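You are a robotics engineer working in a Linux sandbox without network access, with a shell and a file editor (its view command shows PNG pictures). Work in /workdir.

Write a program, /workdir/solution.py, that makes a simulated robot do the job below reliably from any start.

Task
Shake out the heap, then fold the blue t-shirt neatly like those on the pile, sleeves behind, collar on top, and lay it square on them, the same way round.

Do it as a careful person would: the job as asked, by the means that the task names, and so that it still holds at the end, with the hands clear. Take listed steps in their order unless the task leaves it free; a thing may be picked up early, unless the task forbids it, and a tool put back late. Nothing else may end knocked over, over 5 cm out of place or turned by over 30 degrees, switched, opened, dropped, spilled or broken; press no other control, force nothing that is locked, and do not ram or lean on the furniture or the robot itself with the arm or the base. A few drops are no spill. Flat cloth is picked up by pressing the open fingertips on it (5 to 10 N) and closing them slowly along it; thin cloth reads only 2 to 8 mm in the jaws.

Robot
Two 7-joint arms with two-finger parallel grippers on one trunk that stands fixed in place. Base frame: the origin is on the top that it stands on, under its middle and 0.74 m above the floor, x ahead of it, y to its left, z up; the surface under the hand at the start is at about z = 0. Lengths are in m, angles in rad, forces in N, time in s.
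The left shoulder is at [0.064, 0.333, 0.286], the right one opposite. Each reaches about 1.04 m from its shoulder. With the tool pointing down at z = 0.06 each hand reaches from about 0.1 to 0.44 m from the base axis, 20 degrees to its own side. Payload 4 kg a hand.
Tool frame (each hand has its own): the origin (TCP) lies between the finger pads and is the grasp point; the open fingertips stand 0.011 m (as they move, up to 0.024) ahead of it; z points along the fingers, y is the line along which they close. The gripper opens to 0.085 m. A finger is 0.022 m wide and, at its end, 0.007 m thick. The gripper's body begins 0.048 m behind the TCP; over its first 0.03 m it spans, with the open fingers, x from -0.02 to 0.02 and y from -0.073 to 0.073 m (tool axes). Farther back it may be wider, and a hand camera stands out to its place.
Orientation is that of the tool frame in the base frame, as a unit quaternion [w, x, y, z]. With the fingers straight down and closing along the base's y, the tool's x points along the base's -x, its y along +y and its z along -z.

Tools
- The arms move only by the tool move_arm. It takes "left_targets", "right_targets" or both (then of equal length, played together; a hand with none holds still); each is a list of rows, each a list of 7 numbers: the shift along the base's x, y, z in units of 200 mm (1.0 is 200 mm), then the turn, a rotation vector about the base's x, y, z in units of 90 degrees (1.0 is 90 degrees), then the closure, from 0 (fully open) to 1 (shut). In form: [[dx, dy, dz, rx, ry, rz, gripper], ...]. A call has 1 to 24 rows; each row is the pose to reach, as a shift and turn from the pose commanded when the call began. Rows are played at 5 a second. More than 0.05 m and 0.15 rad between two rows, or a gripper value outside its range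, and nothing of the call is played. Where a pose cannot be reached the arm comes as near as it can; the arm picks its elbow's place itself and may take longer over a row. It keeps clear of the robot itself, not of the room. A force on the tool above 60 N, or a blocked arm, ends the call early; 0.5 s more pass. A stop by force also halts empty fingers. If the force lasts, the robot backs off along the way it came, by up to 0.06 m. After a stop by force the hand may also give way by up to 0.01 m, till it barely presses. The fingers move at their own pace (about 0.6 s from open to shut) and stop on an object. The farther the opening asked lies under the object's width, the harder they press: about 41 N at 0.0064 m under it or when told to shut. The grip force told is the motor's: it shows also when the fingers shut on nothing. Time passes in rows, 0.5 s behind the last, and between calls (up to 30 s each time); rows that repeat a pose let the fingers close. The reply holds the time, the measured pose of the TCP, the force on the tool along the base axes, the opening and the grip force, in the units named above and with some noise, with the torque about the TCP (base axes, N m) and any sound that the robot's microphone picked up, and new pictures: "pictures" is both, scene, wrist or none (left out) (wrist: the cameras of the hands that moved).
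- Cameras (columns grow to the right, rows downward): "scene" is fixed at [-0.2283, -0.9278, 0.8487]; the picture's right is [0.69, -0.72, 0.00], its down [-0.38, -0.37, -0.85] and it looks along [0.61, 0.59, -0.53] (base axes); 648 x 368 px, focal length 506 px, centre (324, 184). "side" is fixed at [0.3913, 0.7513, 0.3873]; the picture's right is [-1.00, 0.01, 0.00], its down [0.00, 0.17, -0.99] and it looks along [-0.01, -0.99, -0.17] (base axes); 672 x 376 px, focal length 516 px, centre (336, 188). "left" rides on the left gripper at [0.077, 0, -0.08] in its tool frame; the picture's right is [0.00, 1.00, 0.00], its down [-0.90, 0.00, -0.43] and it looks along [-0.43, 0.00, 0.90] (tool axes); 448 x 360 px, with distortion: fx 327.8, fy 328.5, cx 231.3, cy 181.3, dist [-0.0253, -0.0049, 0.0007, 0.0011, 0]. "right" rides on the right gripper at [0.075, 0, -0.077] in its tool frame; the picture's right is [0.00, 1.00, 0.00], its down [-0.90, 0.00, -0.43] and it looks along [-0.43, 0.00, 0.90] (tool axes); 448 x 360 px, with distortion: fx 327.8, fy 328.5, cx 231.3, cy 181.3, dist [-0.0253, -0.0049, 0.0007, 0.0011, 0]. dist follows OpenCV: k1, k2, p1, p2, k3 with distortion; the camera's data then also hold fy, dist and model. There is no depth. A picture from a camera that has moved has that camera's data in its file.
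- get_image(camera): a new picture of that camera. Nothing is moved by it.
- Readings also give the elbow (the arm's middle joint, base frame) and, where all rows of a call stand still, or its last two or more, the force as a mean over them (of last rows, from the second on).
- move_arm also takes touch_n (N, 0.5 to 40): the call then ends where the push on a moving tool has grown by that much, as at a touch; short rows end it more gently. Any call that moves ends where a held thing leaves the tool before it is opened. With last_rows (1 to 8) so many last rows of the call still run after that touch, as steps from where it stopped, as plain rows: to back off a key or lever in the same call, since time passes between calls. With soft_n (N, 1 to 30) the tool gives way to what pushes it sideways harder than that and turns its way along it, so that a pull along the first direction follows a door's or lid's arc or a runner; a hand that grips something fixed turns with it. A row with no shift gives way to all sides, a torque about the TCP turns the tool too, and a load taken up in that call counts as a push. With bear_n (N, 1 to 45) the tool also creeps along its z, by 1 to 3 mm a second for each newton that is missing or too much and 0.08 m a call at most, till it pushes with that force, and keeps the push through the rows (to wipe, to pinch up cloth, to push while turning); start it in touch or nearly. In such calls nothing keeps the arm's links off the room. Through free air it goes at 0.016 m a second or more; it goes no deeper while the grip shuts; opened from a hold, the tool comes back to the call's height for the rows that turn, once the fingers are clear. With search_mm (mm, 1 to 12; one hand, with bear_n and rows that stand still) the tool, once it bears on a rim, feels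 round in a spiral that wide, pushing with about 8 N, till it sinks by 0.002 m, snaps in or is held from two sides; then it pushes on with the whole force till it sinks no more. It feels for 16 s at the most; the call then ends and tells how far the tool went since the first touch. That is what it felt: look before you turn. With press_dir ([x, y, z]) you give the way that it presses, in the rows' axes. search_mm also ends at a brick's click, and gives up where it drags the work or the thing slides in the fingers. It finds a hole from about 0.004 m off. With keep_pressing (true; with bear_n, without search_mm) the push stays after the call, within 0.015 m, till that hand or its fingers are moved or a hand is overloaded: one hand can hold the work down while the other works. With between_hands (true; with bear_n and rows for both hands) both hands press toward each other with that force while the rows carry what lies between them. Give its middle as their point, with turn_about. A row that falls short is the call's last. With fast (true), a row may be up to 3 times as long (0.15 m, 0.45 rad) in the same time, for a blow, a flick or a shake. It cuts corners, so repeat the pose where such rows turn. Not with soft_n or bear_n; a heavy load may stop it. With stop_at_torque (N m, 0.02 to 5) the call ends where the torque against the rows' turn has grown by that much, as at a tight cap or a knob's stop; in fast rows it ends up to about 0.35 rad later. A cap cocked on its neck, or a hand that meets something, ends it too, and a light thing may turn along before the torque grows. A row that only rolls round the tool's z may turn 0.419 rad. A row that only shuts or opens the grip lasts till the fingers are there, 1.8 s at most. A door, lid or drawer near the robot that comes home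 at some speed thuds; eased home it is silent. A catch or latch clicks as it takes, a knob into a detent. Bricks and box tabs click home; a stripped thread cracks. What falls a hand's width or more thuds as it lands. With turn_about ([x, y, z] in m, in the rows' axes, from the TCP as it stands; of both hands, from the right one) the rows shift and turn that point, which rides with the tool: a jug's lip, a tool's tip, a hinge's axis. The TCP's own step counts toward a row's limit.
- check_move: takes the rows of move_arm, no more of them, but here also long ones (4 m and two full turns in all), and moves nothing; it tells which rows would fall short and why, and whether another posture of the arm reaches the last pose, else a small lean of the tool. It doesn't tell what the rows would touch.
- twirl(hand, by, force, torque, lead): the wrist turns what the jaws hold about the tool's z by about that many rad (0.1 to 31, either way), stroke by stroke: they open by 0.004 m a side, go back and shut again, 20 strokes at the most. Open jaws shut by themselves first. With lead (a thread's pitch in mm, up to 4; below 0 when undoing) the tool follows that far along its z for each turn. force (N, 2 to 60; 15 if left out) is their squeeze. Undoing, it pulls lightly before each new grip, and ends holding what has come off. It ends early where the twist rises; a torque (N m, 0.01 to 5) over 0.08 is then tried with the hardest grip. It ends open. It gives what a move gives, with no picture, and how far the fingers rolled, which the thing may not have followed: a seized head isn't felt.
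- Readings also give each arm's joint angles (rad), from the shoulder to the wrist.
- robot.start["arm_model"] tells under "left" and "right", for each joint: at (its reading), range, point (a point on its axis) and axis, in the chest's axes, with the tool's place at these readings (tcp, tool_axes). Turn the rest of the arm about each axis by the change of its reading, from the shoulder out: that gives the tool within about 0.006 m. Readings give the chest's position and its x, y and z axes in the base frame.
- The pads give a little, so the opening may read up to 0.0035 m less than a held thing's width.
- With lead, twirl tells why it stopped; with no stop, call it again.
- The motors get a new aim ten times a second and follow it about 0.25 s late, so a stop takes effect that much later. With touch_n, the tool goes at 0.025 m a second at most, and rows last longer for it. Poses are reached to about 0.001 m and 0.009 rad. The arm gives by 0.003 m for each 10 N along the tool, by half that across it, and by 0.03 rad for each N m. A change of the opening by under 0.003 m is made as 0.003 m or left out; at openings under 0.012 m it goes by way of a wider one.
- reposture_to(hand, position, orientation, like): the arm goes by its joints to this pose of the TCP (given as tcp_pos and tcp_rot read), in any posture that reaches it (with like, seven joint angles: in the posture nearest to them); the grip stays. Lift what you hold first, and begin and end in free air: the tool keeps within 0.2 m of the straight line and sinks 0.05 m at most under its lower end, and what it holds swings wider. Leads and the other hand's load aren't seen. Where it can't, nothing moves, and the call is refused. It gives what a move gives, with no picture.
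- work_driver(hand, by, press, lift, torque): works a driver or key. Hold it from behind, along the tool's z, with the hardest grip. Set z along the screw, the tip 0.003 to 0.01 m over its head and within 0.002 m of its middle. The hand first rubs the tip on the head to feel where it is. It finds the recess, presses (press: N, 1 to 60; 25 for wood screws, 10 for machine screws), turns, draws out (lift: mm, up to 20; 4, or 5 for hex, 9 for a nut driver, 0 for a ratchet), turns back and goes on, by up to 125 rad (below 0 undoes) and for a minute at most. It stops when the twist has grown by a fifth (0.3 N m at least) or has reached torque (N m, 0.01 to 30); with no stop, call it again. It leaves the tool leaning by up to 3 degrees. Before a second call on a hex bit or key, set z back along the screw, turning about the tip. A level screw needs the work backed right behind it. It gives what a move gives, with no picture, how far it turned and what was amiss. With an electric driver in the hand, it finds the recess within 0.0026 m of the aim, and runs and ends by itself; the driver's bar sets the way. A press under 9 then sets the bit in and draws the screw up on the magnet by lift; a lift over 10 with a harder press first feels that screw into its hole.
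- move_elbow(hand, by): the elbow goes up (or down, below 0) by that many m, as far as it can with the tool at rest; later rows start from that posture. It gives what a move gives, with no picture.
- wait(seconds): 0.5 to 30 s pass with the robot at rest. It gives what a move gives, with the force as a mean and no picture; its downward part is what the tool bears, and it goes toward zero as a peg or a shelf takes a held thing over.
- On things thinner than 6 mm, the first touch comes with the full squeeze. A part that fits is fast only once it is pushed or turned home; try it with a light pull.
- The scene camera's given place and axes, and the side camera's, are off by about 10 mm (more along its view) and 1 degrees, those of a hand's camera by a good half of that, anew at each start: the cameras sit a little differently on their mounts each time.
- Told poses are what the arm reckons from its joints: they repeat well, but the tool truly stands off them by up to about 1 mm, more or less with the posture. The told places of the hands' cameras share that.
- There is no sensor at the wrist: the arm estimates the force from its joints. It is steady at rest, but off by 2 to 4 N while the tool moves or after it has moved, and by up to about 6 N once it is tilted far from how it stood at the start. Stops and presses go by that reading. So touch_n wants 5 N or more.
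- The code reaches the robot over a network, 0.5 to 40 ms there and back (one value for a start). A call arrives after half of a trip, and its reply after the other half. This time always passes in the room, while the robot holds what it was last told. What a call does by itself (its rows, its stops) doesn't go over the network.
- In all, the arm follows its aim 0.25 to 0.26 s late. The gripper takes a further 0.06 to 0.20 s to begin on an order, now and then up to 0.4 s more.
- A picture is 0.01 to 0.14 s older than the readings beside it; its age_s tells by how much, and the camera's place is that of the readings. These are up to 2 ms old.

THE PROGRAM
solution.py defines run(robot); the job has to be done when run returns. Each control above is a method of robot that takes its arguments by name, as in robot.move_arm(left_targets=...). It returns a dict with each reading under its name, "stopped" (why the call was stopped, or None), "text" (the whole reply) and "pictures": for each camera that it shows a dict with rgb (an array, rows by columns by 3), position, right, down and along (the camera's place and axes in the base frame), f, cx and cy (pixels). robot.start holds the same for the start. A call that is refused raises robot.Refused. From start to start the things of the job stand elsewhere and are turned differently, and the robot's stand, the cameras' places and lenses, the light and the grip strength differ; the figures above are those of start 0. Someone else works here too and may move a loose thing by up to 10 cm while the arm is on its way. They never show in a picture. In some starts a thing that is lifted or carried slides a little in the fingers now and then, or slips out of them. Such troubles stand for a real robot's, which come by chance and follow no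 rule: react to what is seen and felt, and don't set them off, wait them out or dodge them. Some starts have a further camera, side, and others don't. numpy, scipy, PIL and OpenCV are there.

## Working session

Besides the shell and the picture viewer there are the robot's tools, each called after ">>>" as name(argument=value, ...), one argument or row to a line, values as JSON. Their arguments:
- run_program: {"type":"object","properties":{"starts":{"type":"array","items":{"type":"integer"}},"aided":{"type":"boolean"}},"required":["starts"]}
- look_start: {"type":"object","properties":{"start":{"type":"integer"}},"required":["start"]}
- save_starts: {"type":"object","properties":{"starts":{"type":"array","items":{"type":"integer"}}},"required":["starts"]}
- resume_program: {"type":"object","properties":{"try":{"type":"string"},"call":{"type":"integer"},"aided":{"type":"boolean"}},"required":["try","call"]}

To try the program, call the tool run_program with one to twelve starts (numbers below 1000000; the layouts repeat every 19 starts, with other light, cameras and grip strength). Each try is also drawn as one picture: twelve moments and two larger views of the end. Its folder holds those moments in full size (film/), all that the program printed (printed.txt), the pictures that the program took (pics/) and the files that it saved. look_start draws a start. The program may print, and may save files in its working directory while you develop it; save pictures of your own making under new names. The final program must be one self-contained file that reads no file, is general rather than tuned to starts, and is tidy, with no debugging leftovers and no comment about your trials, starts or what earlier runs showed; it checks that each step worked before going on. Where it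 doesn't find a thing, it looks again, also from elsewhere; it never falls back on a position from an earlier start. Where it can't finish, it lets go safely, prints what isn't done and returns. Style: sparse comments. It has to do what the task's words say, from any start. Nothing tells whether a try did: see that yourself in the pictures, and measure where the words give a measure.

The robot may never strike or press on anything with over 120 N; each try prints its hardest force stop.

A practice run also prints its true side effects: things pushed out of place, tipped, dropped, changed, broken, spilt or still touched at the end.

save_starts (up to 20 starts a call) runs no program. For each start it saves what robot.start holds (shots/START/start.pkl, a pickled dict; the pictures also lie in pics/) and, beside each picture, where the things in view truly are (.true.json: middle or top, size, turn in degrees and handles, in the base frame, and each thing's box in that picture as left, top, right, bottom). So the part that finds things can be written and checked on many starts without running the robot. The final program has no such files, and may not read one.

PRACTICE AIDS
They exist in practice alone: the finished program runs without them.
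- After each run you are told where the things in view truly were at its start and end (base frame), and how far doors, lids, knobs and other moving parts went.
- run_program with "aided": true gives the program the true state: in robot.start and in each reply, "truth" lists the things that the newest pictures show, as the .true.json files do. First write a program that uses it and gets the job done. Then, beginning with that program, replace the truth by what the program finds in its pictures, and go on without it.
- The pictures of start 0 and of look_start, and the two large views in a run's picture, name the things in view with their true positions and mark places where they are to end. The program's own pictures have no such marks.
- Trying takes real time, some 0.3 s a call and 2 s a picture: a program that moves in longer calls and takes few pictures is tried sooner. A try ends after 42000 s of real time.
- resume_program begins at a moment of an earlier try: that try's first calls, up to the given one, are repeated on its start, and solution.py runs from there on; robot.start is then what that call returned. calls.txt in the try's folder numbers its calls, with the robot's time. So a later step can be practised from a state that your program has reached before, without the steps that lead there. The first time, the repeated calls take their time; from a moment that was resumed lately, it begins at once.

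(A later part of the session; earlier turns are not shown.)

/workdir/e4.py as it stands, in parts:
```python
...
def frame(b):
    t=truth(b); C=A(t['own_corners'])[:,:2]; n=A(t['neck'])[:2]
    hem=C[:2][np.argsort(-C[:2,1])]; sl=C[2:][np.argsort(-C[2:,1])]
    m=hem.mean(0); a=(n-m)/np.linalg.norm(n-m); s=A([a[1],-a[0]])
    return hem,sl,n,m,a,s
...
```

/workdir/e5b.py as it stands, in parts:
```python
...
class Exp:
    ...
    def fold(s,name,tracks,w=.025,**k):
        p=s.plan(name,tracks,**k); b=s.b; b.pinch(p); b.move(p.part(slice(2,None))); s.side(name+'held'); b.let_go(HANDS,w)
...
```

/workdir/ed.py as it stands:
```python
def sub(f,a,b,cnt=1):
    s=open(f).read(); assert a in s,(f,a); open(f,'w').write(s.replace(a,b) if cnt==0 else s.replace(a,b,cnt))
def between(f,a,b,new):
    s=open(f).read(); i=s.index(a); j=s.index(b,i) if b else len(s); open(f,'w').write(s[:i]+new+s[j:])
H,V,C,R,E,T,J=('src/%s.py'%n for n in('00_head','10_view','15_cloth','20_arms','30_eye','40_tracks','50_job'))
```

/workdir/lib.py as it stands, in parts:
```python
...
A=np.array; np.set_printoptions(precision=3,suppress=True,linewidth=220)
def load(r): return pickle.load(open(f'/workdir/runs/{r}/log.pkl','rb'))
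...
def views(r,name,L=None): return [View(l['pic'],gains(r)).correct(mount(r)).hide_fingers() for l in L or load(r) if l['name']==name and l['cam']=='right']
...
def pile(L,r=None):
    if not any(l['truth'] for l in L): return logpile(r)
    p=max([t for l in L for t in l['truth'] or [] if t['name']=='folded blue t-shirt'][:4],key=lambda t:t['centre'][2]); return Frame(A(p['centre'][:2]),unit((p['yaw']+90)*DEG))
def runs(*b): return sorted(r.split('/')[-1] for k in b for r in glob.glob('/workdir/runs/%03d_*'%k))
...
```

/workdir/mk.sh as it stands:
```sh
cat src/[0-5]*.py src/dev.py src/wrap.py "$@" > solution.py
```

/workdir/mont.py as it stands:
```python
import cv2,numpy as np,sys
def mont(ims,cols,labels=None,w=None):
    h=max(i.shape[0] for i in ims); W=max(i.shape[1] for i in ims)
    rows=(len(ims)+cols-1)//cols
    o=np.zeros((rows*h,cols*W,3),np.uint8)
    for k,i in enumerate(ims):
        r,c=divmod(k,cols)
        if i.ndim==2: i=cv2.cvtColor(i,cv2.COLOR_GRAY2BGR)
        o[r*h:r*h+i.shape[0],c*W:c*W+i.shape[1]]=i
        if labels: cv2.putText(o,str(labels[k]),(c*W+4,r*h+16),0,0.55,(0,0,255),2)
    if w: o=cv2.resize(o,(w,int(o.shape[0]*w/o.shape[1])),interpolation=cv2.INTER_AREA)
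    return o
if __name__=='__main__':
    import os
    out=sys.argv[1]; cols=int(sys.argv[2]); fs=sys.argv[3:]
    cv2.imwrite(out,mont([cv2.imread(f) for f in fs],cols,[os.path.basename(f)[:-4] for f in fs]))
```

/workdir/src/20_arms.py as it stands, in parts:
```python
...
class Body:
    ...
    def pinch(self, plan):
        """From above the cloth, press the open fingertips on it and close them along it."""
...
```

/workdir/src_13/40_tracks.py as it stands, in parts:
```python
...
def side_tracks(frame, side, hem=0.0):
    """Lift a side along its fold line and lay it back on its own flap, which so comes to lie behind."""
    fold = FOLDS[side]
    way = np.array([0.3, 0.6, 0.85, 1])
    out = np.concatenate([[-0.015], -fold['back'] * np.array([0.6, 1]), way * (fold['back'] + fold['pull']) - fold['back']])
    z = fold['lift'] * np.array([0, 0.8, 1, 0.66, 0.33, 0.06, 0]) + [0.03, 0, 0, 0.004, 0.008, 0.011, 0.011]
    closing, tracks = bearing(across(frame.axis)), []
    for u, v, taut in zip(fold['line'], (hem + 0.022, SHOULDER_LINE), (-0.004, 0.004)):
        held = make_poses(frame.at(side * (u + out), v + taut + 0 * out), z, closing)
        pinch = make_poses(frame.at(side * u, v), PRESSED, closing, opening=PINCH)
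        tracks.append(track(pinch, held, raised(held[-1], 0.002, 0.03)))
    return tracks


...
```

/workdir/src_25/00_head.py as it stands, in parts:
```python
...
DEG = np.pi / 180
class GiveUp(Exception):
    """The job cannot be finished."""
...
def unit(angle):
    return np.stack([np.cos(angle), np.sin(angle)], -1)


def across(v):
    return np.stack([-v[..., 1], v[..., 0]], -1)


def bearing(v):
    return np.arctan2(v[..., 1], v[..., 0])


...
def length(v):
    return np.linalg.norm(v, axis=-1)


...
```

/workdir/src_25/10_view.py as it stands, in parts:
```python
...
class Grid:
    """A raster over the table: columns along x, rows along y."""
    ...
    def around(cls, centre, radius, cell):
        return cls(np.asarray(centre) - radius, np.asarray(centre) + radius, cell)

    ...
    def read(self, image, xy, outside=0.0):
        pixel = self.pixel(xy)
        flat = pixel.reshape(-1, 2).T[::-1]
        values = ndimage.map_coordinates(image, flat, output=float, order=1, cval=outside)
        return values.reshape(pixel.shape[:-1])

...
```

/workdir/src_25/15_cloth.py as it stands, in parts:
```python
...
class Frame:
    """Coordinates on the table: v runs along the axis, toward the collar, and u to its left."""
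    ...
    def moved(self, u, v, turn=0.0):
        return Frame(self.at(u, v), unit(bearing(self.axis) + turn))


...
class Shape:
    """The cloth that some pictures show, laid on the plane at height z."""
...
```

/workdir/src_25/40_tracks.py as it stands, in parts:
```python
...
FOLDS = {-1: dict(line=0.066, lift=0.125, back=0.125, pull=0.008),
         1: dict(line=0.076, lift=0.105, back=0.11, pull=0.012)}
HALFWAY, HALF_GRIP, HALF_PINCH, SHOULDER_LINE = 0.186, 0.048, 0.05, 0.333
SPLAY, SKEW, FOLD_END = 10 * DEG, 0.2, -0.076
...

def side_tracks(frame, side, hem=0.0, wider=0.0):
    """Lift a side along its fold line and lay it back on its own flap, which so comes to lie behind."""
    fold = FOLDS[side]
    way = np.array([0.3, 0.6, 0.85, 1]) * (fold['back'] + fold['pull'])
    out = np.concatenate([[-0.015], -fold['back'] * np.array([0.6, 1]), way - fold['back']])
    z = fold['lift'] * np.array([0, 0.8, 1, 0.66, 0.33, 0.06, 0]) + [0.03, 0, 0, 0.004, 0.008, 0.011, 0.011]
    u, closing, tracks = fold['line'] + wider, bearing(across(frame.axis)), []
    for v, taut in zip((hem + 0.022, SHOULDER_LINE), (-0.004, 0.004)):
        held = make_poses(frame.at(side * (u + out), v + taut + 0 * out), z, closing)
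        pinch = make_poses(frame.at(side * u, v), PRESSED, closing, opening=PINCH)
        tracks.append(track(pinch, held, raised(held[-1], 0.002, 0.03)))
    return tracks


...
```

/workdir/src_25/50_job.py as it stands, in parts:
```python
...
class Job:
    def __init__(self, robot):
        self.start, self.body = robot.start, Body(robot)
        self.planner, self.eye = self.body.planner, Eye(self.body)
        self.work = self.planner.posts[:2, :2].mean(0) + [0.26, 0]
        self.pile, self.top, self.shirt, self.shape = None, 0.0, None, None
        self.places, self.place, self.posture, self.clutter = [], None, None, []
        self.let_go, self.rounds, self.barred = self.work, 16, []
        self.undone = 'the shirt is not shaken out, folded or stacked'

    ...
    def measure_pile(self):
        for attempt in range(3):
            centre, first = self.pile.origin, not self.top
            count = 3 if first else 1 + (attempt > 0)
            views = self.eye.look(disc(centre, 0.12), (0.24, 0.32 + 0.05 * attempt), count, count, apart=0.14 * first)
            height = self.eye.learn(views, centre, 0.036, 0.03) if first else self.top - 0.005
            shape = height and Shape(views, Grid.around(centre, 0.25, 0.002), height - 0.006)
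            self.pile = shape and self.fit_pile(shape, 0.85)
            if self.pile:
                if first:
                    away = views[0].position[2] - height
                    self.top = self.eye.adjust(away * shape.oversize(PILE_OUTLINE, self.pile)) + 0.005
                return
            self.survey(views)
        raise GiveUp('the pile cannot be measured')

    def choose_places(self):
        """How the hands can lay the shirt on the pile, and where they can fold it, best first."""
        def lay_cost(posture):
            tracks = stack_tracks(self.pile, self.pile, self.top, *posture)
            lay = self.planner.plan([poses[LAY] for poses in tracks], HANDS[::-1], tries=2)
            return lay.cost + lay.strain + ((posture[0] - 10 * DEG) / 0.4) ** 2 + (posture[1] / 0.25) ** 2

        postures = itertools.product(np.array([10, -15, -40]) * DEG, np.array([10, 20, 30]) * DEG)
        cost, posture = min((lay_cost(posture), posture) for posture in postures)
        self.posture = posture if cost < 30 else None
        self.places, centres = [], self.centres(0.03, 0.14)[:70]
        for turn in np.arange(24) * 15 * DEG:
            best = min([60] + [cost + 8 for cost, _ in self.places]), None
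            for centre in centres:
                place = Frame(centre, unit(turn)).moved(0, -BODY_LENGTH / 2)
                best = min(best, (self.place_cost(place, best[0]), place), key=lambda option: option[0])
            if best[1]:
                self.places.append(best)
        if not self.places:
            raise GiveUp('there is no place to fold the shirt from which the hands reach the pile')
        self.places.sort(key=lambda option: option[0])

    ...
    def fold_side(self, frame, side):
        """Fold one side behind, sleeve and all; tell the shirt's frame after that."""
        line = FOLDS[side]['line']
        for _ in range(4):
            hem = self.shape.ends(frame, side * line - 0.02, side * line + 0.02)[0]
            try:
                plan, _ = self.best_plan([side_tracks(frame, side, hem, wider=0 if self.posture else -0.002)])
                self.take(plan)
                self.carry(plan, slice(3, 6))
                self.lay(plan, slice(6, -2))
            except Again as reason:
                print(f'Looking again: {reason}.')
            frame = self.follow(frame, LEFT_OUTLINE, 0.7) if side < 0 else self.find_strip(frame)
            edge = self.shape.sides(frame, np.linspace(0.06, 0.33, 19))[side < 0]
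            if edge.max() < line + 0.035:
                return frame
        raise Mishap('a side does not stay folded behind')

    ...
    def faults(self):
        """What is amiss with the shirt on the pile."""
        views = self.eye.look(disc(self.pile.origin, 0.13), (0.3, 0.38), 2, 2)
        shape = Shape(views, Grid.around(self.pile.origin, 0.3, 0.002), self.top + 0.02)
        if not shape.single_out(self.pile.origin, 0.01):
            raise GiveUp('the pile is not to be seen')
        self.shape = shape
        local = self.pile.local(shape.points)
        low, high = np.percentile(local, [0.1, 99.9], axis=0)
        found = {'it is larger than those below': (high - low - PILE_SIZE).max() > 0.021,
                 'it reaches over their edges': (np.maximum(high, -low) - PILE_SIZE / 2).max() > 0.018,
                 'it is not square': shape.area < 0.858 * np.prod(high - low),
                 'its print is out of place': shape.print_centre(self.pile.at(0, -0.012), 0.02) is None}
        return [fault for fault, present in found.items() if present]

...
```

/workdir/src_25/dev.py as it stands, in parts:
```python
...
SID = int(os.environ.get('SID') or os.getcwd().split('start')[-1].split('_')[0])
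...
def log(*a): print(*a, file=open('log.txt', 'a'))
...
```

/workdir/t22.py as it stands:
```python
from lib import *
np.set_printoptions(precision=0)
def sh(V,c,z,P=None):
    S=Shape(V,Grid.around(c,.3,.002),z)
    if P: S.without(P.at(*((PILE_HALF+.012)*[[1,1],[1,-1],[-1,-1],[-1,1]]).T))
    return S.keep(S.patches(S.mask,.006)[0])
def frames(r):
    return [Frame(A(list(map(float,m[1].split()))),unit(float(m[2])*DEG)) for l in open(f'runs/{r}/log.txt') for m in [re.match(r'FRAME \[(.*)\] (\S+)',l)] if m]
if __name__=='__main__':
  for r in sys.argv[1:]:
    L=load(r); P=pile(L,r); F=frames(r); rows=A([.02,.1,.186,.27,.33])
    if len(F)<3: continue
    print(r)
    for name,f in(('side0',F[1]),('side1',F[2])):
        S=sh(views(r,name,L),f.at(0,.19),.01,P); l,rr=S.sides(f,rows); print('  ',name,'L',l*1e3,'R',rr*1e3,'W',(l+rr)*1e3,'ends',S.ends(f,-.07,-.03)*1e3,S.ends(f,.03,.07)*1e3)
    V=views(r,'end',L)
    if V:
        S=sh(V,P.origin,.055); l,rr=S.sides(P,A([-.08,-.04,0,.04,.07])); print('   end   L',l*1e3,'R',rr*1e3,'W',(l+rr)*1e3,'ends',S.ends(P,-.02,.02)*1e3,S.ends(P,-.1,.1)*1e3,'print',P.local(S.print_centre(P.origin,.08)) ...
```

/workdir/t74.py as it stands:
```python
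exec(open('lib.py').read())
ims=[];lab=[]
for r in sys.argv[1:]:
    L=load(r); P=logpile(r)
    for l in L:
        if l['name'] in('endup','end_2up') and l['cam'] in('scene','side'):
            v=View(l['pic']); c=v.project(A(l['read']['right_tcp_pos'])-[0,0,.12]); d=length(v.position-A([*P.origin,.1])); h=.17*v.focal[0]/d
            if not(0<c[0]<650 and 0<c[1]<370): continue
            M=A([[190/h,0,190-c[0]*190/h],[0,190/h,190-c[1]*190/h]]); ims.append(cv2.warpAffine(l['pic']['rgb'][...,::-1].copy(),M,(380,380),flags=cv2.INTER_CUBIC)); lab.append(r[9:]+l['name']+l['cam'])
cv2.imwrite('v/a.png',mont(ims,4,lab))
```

View /workdir/v/a.png

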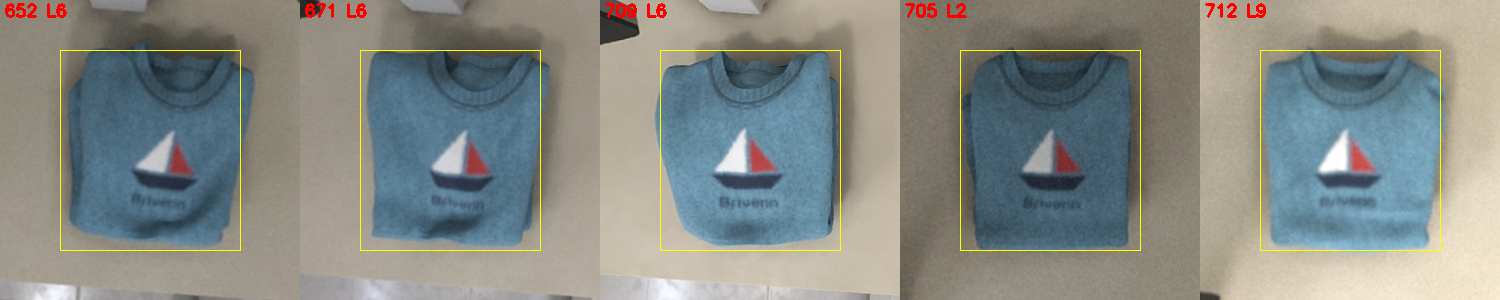

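```bash
cd /workdir; python3 t70.py 025_start785 025_start804 025_start880 025_start899 025_start937 025_start975 025_start766 025_start861 025_start918 025_start956 2>&1 | cut -c1-260; cat t73.py; python3 t74.py 025_start785 025_start804 025_start975 025_start766 025_start861 025_start918 024_start709 023_start671
```

```text
785  6  size [165. 199.] lo [-79. -96.] hi [ 87. 103.] W [153. 154. 161. 165. 163.] fill 0.89 turn -2.9 print [3, -10] neck [11, 91] box [[-51, -81], [-60, 97], [84, 79], [78, -87]] 0.087
804  6  size [154. 198.] lo [ -76. -100.] hi [77. 98.] W [144. 143. 153. 153. 140.] fill 0.92 turn -1.6 print [-1, -8] neck [-8, 99] box [[-72, -91], [-65, 97], [67, 93], [71, -95]] 0.082
880  6  size [159. 194.] lo [-76. -95.] hi [83. 99.] W [149. 149. 158. 157. 142.] fill 0.90 turn -2.4 print [5, -10] neck [-3, 98] box [[-66, -87], [-64, 96], [68, 91], [71, -92]] 0.089
899  6  size [165. 193.] lo [-79. -97.] hi [86. 96.] W [153. 157. 163. 163. 153.] fill 0.93 turn 0.1 print [-15, -13] neck [-19, 94] box [[-70, -96], [-78, 93], [75, 89], [79, -84]] 0.082
937  6  size [163. 197.] lo [-77. -98.] hi [ 86. 100.] W [148. 155. 163. 163. 136.] fill 0.90 turn -1.1 print [-5, -10] neck [-9, 98] box [[-69, -89], [-68, 100], [56, 89], [69, -96]] 0.09
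975  6  size [165. 194.] lo [-80. -96.] hi [84. 98.] W [153. 151. 159. 163. 152.] fill 0.90 turn 0.3 print [-1, -10] neck [-17, 80] box [[-71, -96], [-75, 97], [66, 93], [73, -90]] 0.082
766  6  size [158. 200.] lo [-80. -91.] hi [ 78. 109.] W [152. 155. 155. 151. 146.] fill 0.92 turn 2.3 print [7, -10] neck [-11, 100] box [[-66, -60], [-65, 103], [65, 98], [71, -82]] 0.098
861  6  size [180. 212.] lo [-96. -96.] hi [ 85. 116.] W [146. 146. 177. 169. 157.] fill 0.81 turn -5.9 print [8, -15] neck [-10, 97] box [[-84, -15], [-77, 122], [89, 63], [63, -92]] 0.086
918  6  size [162. 203.] lo [-87. -89.] hi [ 75. 114.] W [143. 151. 159. 162. 155.] fill 0.89 turn -1.4 print [-1, -8] neck [-9, 106] box [[-71, -62], [-86, 108], [61, 100], [72, -81]] 0.089
956  6  size [175. 226.] lo [-93. -95.] hi [ 81. 131.] W [146. 148. 172. 166. 160.] fill 0.80 turn -3.5 print [15, -7] neck [13, 99] box [[-100, -19], [-63, 128], [71, 100], [65, -93]] 0.091
from lib import *
from t22 import sh,frames
np.set_printoptions(precision=0)
ims=[];lab=[]
for a in sys.argv[1:]:
    r,k=(a.split(':')+['0'])[:2]; k=int(k); suf='' if k==0 else '_%d'%(k+1)
    L=load(r); F=frames(r)[3*k:3*k+3]; rows=A([.02,.1,.186,.27,.33]); out=[]
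    for name,f in(('side0'+suf,F[1]),('side1'+suf,F[2])):
        V=views(r,name,L); S=sh(V,f.at(0,.19),.01,logpile(r)); l,rr=S.sides(f,rows); out+=[name,'L',l*1e3,'R',rr*1e3]
        M=A([-across(f.axis),f.axis]); g=Grid((-.17,-.03),(.12,.41),.0012); g.xy=f.origin+g.xy@M
        im=np.zeros((*g.shape,3),'u1')
        for v in V[:2][::-1]:
            i,ok=v.from_above(g,.01); im[ok]=np.clip(i[ok],0,255)[:,::-1]
        ims.append(np.ascontiguousarray(im[::-1])); lab.append(r[9:]+name)
    w=[l_ for l_ in open(f'runs/{r}/log.txt').read().split('ACTION end'+suf+'\n')[1].split('FAULTS')[0].split('\n') if 'w0.00' in l_.split('| r')[-1]]
    print(a,*out,[re.findall(r'w0.00\d\d',x.split('| r')[-1]) for x in w[:3]])
H=max(i.shape[0] for i in ims); n=len(ims)//2
for i,t in zip(ims,lab): cv2.putText(i,t,(4,16),0,.55,(0,0,255),2)
cv2.imwrite('v/a.png',np.vstack([np.hstack(ims[0::2]),np.hstack(ims[1::2])]))
```

View /workdir/v/a.png

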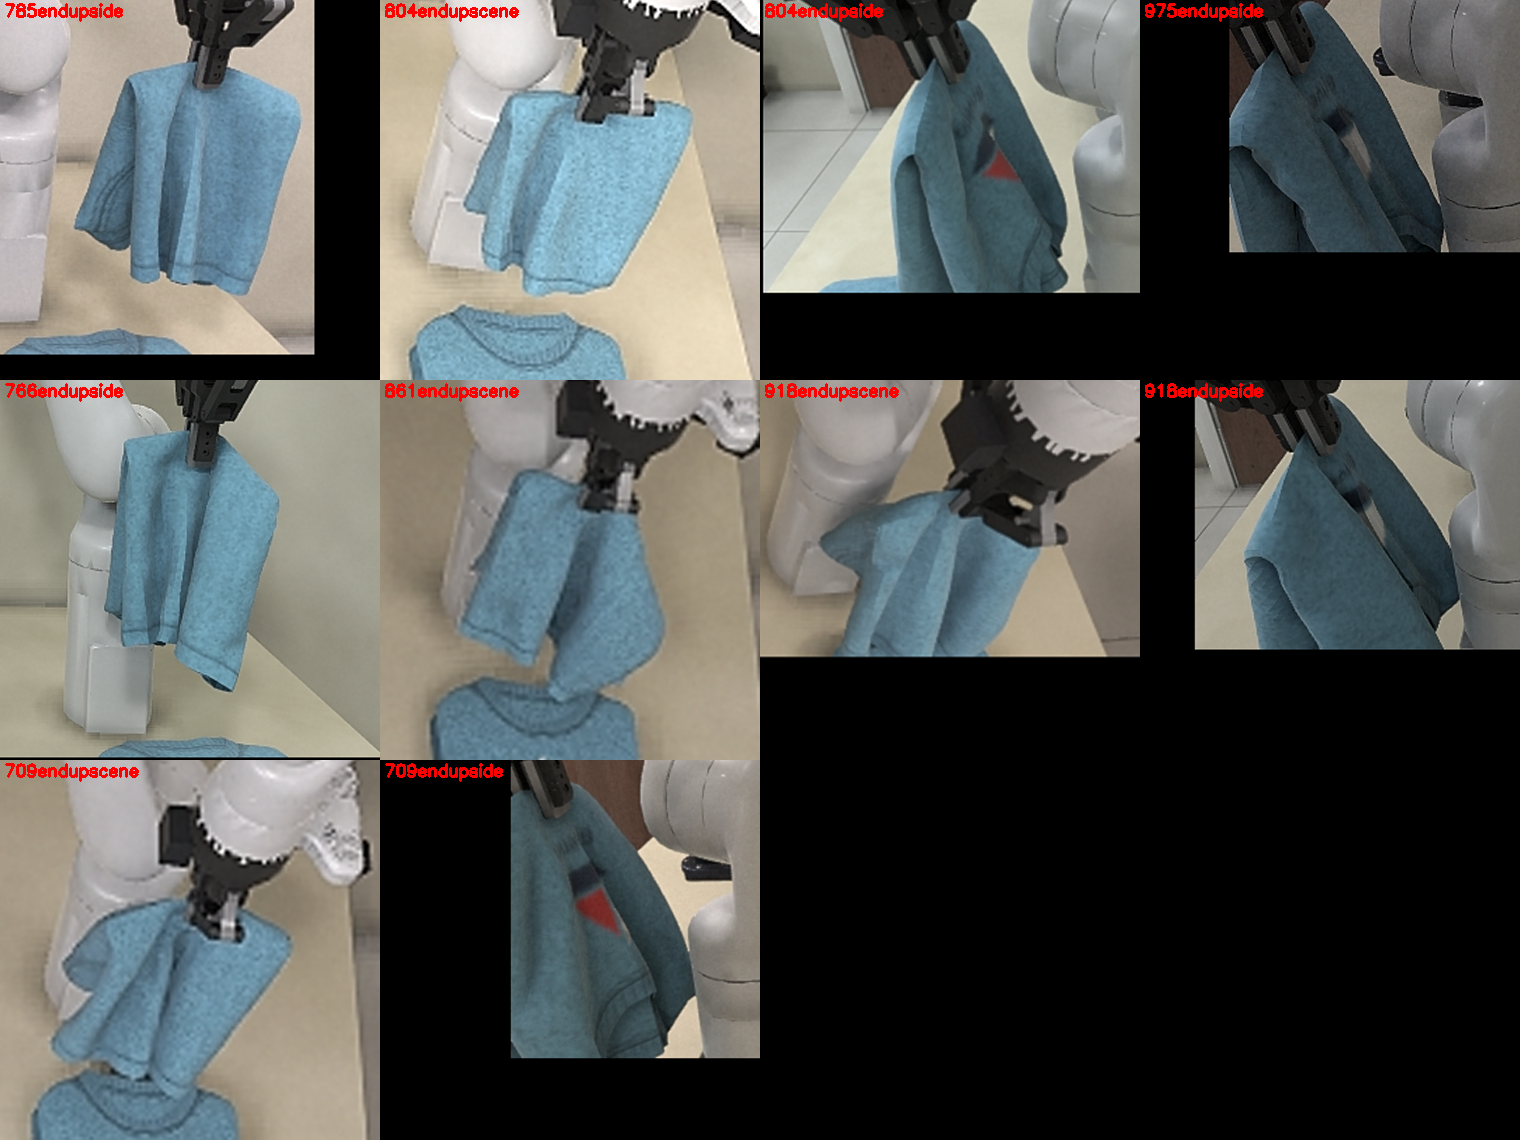

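```bash
cd /workdir; python3 t73.py 025_start766 025_start861 025_start918 025_start956 025_start785 025_start804 025_start880 025_start899 025_start937 025_start975 023_start652 023_start671 024_start709 2>&1 | cut -c1-260; python3 -c "
import cv2; a=cv2.imread('/workdir/v/a.png'); print(a.shape); cv2.imwrite('/workdir/v/a.png',cv2.resize(a,None,fx=.62,fy=.62,interpolation=cv2.INTER_AREA))"
```

```text
025_start766 side0 L [145. 144. 148. 208. 172.] R [64. 62. 62. 63. 60.] side1 L [64. 65. 64. 63. 65.] R [81. 78. 77. 79. 74.] [['w0.0065'], ['w0.0065'], ['w0.0065']]
025_start861 side0 L [143. 143. 144. 151. 159.] R [50. 57. 58. 61. 61.] side1 L [65. 69. 70. 71. 69.] R [68. 71. 70. 74. 72.] [['w0.0060'], ['w0.0060'], ['w0.0060']]
025_start918 side0 L [144. 145. 146. 191. 179.] R [63. 62. 63. 61. 60.] side1 L [70. 68. 70. 70. 72.] R [66. 69. 71. 71. 69.] [['w0.0075'], ['w0.0065'], ['w0.0061']]
025_start956 side0 L [141. 144. 146. 209. 160.] R [55. 61. 60. 60. 60.] side1 L [66. 67. 66. 63. 65.] R [66. 70. 69. 67. 68.] [['w0.0071'], ['w0.0063'], ['w0.0063']]
025_start785 side0 L [148. 144. 142. 196. 166.] R [62. 64. 66. 66. 62.] side1 L [74. 74. 72. 74. 74.] R [70. 72. 72. 72. 72.] [['w0.0081'], ['w0.0071'], ['w0.0040']]
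025_start804 side0 L [139. 143. 144. 204. 158.] R [57. 59. 62. 63. 62.] side1 L [66. 66. 66. 64. 67.] R [70. 72. 72. 72. 71.] [['w0.0083'], ['w0.0072'], ['w0.0072']]
025_start880 side0 L [146. 142. 144. 192. 176.] R [62. 62. 60. 62. 58.] side1 L [67. 66. 66. 66. 68.] R [77. 74. 74. 76. 75.] [['w0.0066'], ['w0.0066'], ['w0.0066']]
025_start899 side0 L [141. 144. 144. 194. 173.] R [60. 64. 64. 64. 61.] side1 L [79. 78. 76. 84. 74.] R [57. 60. 64. 66. 68.] [['w0.0069'], ['w0.0064'], ['w0.0039']]
025_start937 side0 L [147. 144. 144. 190. 174.] R [63. 68. 66. 66. 62.] side1 L [74. 76. 72. 70. 70.] R [68. 68. 64. 62. 62.] [['w0.0072'], ['w0.0072'], ['w0.0072']]
025_start975 side0 L [148. 143. 146. 169. 179.] R [62. 59. 58. 57. 57.] side1 L [69. 68. 66. 66. 62.] R [71. 75. 76. 76. 74.] [['w0.0065'], ['w0.0052'], ['w0.0052']]
023_start652 side0 L [135. 143. 144. 185. 163.] R [58. 59. 60. 63. 63.] side1 L [71. 69. 70. 71. 73.] R [75. 75. 74. 75. 75.] [['w0.0052'], ['w0.0044'], ['w0.0040']]
023_start671 side0 L [148. 144. 144. 188. 178.] R [61. 62. 66. 66. 62.] side1 L [75. 77. 78. 79. 80.] R [71. 71. 70. 74. 72.] [['w0.0079'], ['w0.0043'], ['w0.0036']]
024_start709 side0 L [140. 144. 144. 194. 166.] R [68. 64. 64. 66. 64.] side1 L [69. 73. 72. 71. 73.] R [77. 76. 76. 77. 74.] [['w0.0080'], ['w0.0038'], ['w0.0038']]
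(734, 3146, 3)
```

View /workdir/v/a.png

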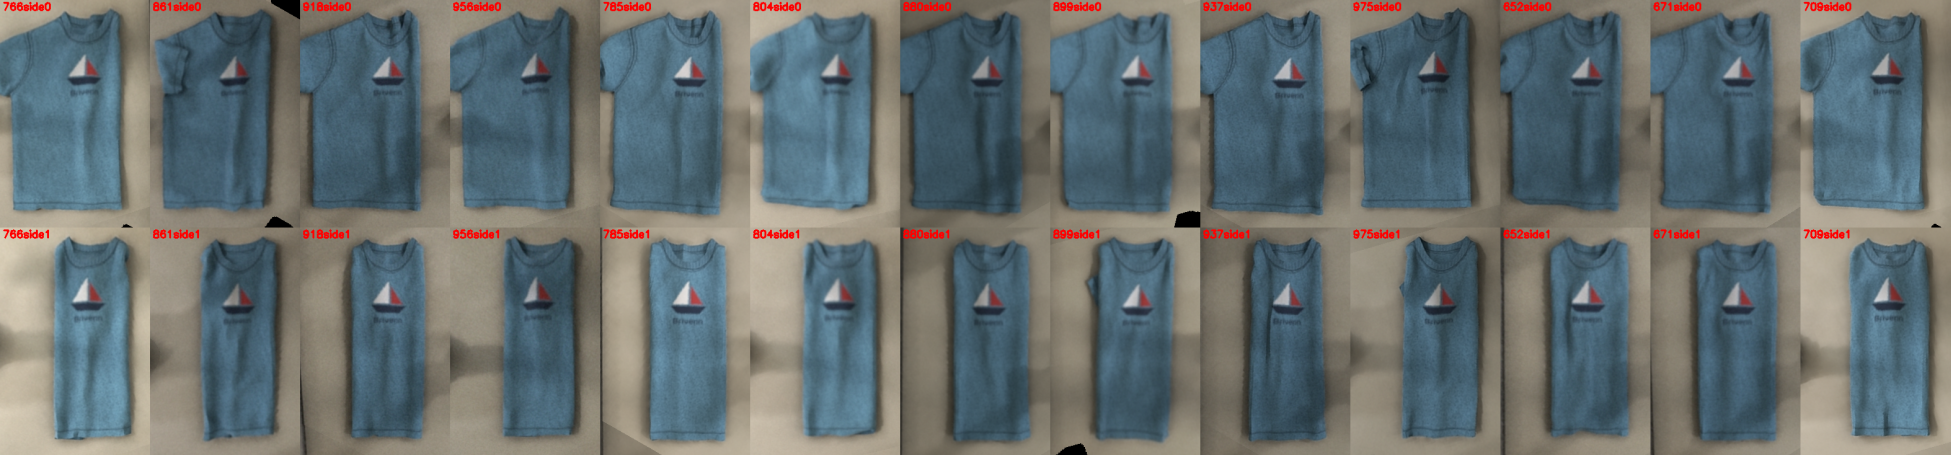

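```bash
cd /workdir; python3 - <<'EOF'
from ed import *
sub(T,'''HALFWAY, HALF_GRIP''','''# For a single hand the strip narrows toward the hem, so that both flaps reach under the one pinch.
TAPER = {-1: (-0.013, 0.008), 1: (-0.018, 0.003)}
HALFWAY, HALF_GRIP''')
sub(T,"def side_tracks(frame, side, hem=0.0, wider=0.0):","def side_tracks(frame, side, hem=0.0, taper=(0.0, 0.0)):")
sub(T,'''    u, closing, tracks = fold['line'] + wider, bearing(across(frame.axis)), []
    for v, taut in zip((hem + 0.022, SHOULDER_LINE), (-0.004, 0.004)):''','''    closing, tracks = bearing(across(frame.axis)), []
    for u, v, taut in zip(np.add(taper, fold['line']), (hem + 0.022, SHOULDER_LINE), (-0.004, 0.004)):''')
sub(J,"        line = FOLDS[side]['line']\n","        line, taper = FOLDS[side]['line'], (0, 0) if self.posture else TAPER[side]\n")
sub(J,"side_tracks(frame, side, hem, wider=0 if self.posture else -0.002)","side_tracks(frame, side, hem, taper)")
sub(J,"        self.pile, self.top, self.shirt, self.shape = None, 0.0, None, None\n","        self.pile, self.top, self.print_size, self.shirt, self.shape = None, 0.0, 0, None, None\n")
sub(J,'''self.pile)) + 0.005
                return
''','''self.pile)) + 0.005
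                    self.print_size = self.print_showing(views, height)
                return
''')
sub(J,'''    def choose_places(self):''','''    def print_showing(self, views, z):
        """How much of the print on top of the pile is to be seen."""
        grid = Grid.around(self.pile.origin, 0.2, 0.002)
        near = length(grid.xy - self.pile.origin) < 0.06
        return max((Shape([view], grid, z).marks & near).sum() for view in views)

    def choose_places(self):''')
sub(J,''' 0.02) is None}''',''' 0.02) is None,
                 'its print is partly covered': self.print_showing(views, self.top + 0.025) < 0.87 * self.print_size}''')
EOF
cat > t94.py <<'EOF'
from lib import *
class X: pass
for r in runs(22, 23, 24, 25):
    try: L=load(r); txt=open(f'runs/{r}/log.txt').read()
    except Exception: continue
    for name in ('end','end_2','end_3'):
        V=views(r,name,L)[-2:]
        if not V: continue
        seg = txt.split('ACTION '+name+'\n')[1]
        m=[re.match(r'PILE cpu \S+ \[(.*?)\] (\S+) (\S+)',l) for l in seg.split('\n') if l.startswith('PILE')]
        if not m or 'FAULTS' not in seg.split('ACTION')[0]: continue
        m = m[0]; j = X(); j.pile=Frame(A(list(map(float,m[1].split()))),unit(float(m[2])*DEG)); top = float(m[3])
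        a, b = Job.print_showing(j, V, top + .025), Job.print_showing(j, views(r, 'pile', L)[:3], top - .005)
        print(r, a, b, '%.2f' % (a / b), end=' | ')
EOF
python3 t94.py; grep -n "PILE" runs/024_start70[345]/log.txt | cut -c1-140
```

```text
022_start608 328 334 0.98 | 022_start610 336 346 0.97 | 022_start611 341 335 1.02 | 022_start615 333 343 0.97 | 022_start617 358 335 1.07 | 022_start620 327 323 1.01 | 022_start623 349 329 1.06 | 022_start626 317 333 0.95 | 023_start635 330 321 1.03 | 023_start637 352 342 1.03 | 023_start640 341 336 1.01 | 023_start645 327 338 0.97 | 023_start652 354 342 1.04 | 023_start664 352 325 1.08 | 023_start671 357 336 1.06 | 023_start683 346 326 1.06 | 024_start703 327 330 0.99 | 024_start704 344 334 1.03 | 024_start705 345 333 1.04 | 024_start706 325 342 0.95 | 024_start707 334 330 1.01 | 024_start708 314 333 0.94 | 024_start709 353 334 1.06 | 024_start710 345 318 1.08 | 024_start711 323 328 0.98 | 024_start712 343 340 1.01 | 025_start766 261 342 0.76 | 025_start785 346 344 1.01 | 025_start804 353 355 0.99 | 025_start861 110 344 0.32 | 025_start880 323 343 0.94 | 025_start899 330 341 0.97 | 025_start918 191 347 0.55 | 025_start937 323 345 0.94 | 025_start956 222 339 0.65 | 025_start975 337 332 1.02 | runs/024_start703/log.txt:6:FIT PILE_OUTLINE [ 0.26  -0.486] 11.7 1.00
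runs/024_start703/log.txt:12:FIT PILE_OUTLINE [ 0.261 -0.488] 12.2 1.00
runs/024_start703/log.txt:13:PILE cpu 0.6 [ 0.261 -0.488] 12.2 0.040802912258277584 [ 0.     0.001  0.001  0.    -0.001 -0.   ]
runs/024_start703/log.txt:91:FIT PILE_OUTLINE [ 0.261 -0.487] 12.2 1.00
runs/024_start703/log.txt:92:PILE cpu 0.2 [ 0.261 -0.487] 12.2 0.040802912258277584 [ 0.     0.001  0.001 -0.001 -0.002 -0.001]
runs/024_start704/log.txt:3:FIT PILE_OUTLINE [ 0.361 -0.296] 56.2 0.83
runs/024_start704/log.txt:10:FIT PILE_OUTLINE [ 0.366 -0.296] 55.5 1.00
runs/024_start704/log.txt:11:PILE cpu 0.6 [ 0.366 -0.296] 55.5 0.04451732148369973 [-0.     0.    -0.001  0.002  0.001  0.   ]
runs/024_start704/log.txt:91:FIT PILE_OUTLINE [ 0.365 -0.296] 55.0 1.00
runs/024_start704/log.txt:92:PILE cpu 0.1 [ 0.365 -0.296] 55.0 0.04451732148369973 [-0.001  0.    -0.001  0.001 -0.002 -0.   ]
runs/024_start705/log.txt:4:FIT PILE_OUTLINE [ 0.357 -0.324] -126.0 0.81
runs/024_start705/log.txt:5:FIT PILE_OUTLINE [ 0.362 -0.318] 49.7 0.79
runs/024_start705/log.txt:11:FIT PILE_OUTLINE [ 0.364 -0.32 ] 50.3 0.96
runs/024_start705/log.txt:12:PILE cpu 0.5 [ 0.364 -0.32 ] 50.3 0.040450026340958574 [-0.002  0.     0.017  0.003  0.004  0.001]
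runs/024_start705/log.txt:88:FIT PILE_OUTLINE [ 0.363 -0.32 ] 50.0 1.00
runs/024_start705/log.txt:89:PILE cpu 0.2 [ 0.363 -0.32 ] 50.0 0.040450026340958574 [-0.003 -0.001  0.017  0.007  0.001 -0.   ]
```

```bash
cd /workdir; sed -i 's/< 0.87 \* self.print_size/< 0.85 * self.print_size/' src/50_job.py; awk 'length>120{print FILENAME": "FNR}' src/[0-5]*.py; cat > v26.py <<'EOF'
KIND = 'FG'[(SID // 19) % 2]
log('KIND', KIND)
_lone = lone_track
def lone_track(frame, pile, top, base):
    off = 0.003 * (KIND == 'G')
    return _lone(frame.moved(off, 0), pile.moved(off, 0), top, base)
def _no(self): raise GiveUp('no second try in this experiment')
Job.take_back = _no
_recover = Job.recover
def _once(self, reason):
    self.rounds = min(self.rounds, 4); return _recover(self, reason)
Job.recover = _once
EOF
sh mk.sh v26.py; export OMP_NUM_THREADS=1; (W=.75 python3 fake.py 6 7 &  W=.9 python3 fake.py 25 26; wait); grep -E "move_elb|REFUSED|RAISE|Trace" /tmp/dry/6/log.txt | cut -c1-200
```

```text
Folding it anew: the shirt lies on the pile, but it is larger than those below.
Stopped: no second try in this experiment.
Not done: the shirt is not neatly folded and stacked.
6 6 sim 258 s cpu 21 {'rep': 30, 'gap': (0.01, 75), 'up': 2} ['2.5', '3.5', '0.0', '0.0', '0.0']
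Folding it anew: the shirt lies on the pile, but it is larger than those below.
Stopped: no second try in this experiment.
Not done: the shirt is not neatly folded and stacked.
25 6 sim 263 s cpu 21 {'rep': 32, 'gap': (0.011, 78), 'rwall': (0.107, 52), 'up': 3} ['2.5', '3.5', '0.0', '0.0', '0.0']
Folding it anew: the shirt lies on the pile, but it is larger than those below.
Stopped: no second try in this experiment.
Not done: the shirt is not neatly folded and stacked.
7 7 sim 161 s cpu 15 {'rep': 9, 'gap': (0.024, 24), 'up': 3, 'lj7': (0.09, 93), 'lwall': (0.092, 94)} ['0.0', '0.1', '0.0', '0.8', '0.9']
Folding it anew: the shirt lies on the pile, but it is larger than those below.
Stopped: no second try in this experiment.
Not done: the shirt is not neatly folded and stacked.
26 7 sim 155 s cpu 15 {'rep': 6, 'gap': (0.026, 24), 'lwall': (0.1, 90), 'up': 3, 'lj7': (0.09, 89)} ['0.0', '0.1', '0.0', '0.8', '0.9']
#52 t=90.3 move_elbo r0 1.5s/0 | l [0.353 0.204 0.033] F[0 0 0] w0.0050 q[ 1.3  0.7  0.6  2.5 -1.  -0.1 -1.3]  
#54 t=92.9 move_elbo r0 1.5s/0 | l [0.354 0.204 0.043] F[0 0 0] w0.0050 q[ 0.9  0.6  0.   2.5 -1.5 -0.5 -0.8]  
```

```bash
cd /workdir && ls && cat v26.py && wc -l src/*.py && ls runs | tail -30
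```

```text
cmp.sh
dry.sh
e1.py
e10.py
e11.py
e12.py
e13.py
e14.py
e15.py
e16.py
e17.py
e2.py
e3.py
e4.py
e5.py
e5b.py
e6.py
e7.py
e8.py
e9.py
ed.py
fake.py
geo.py
ik.pkl
ikdata.pkl
kin.py
lib.py
lib0.py
load.txt
mk.sh
mk0.sh
mont.py
mounts.pkl
mounts2.pkl
old_arms.py
pics
res.py
runs
shots
shots.py
show.py
solution.py
src
src_13
src_14
src_15
src_22
src_23
src_24
src_25
src_e10
src_e8
start0
t1.py
t10.py
t11.py
t12.py
t13.py
t14.py
t15.py
t16.py
t17.py
t18.py
t19.py
t2.py
t20.py
t21.py
t22.py
t23.py
t24.py
t25.py
t26.py
t27.py
t28.py
t29.py
t3.py
t30.py
t31.py
t32.py
t33.py
t34.py
t35.py
t36.py
t37.py
t38.py
t39.py
t4.py
t40.py
t41.py
t42.py
t43.py
t44.py
t5.py
t50.py
t51.py
t52.py
t53.py
t54.py
t55.py
t56.py
t6.py
t60.py
t61.py
t62.py
t63.py
t64.py
t65.py
t66.py
t67.py
t7.py
t70.py
t71.py
t72.py
t73.py
t74.py
t8.py
t80.py
t81.py
t82.py
t83.py
t84.py
t85.py
t86.py
t87.py
t88.py
t89.py
t9.py
t90.py
t91.py
t92.py
t93.py
t94.py
tex.pkl
tex.py
v
v13.py
v14.py
v22.py
v23.py
v25.py
v26.py
walls.pkl
KIND = 'FG'[(SID // 19) % 2]
log('KIND', KIND)
_lone = lone_track
def lone_track(frame, pile, top, base):
    off = 0.003 * (KIND == 'G')
    return _lone(frame.moved(off, 0), pile.moved(off, 0), top, base)
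def _no(self): raise GiveUp('no second try in this experiment')
Job.take_back = _no
_recover = Job.recover
def _once(self, reason):
    self.rounds = min(self.rounds, 4); return _recover(self, reason)
Job.recover = _once
   71 src/00_head.py
  142 src/10_view.py
  217 src/15_cloth.py
  507 src/20_arms.py
   89 src/30_eye.py
  184 src/40_tracks.py
  504 src/50_job.py
   31 src/dev.py
   53 src/wrap.py
 1798 total
023_start645
023_start652
023_start664
023_start671
023_start683
023_start690
024_start703
024_start704
024_start705
024_start706
024_start707
024_start708
024_start709
024_start710
024_start711
024_start712
024_start728
024_start747
025_start766
025_start785
025_start804
025_start823
025_start842
025_start861
025_start880
025_start899
025_start918
025_start937
025_start956
025_start975
```

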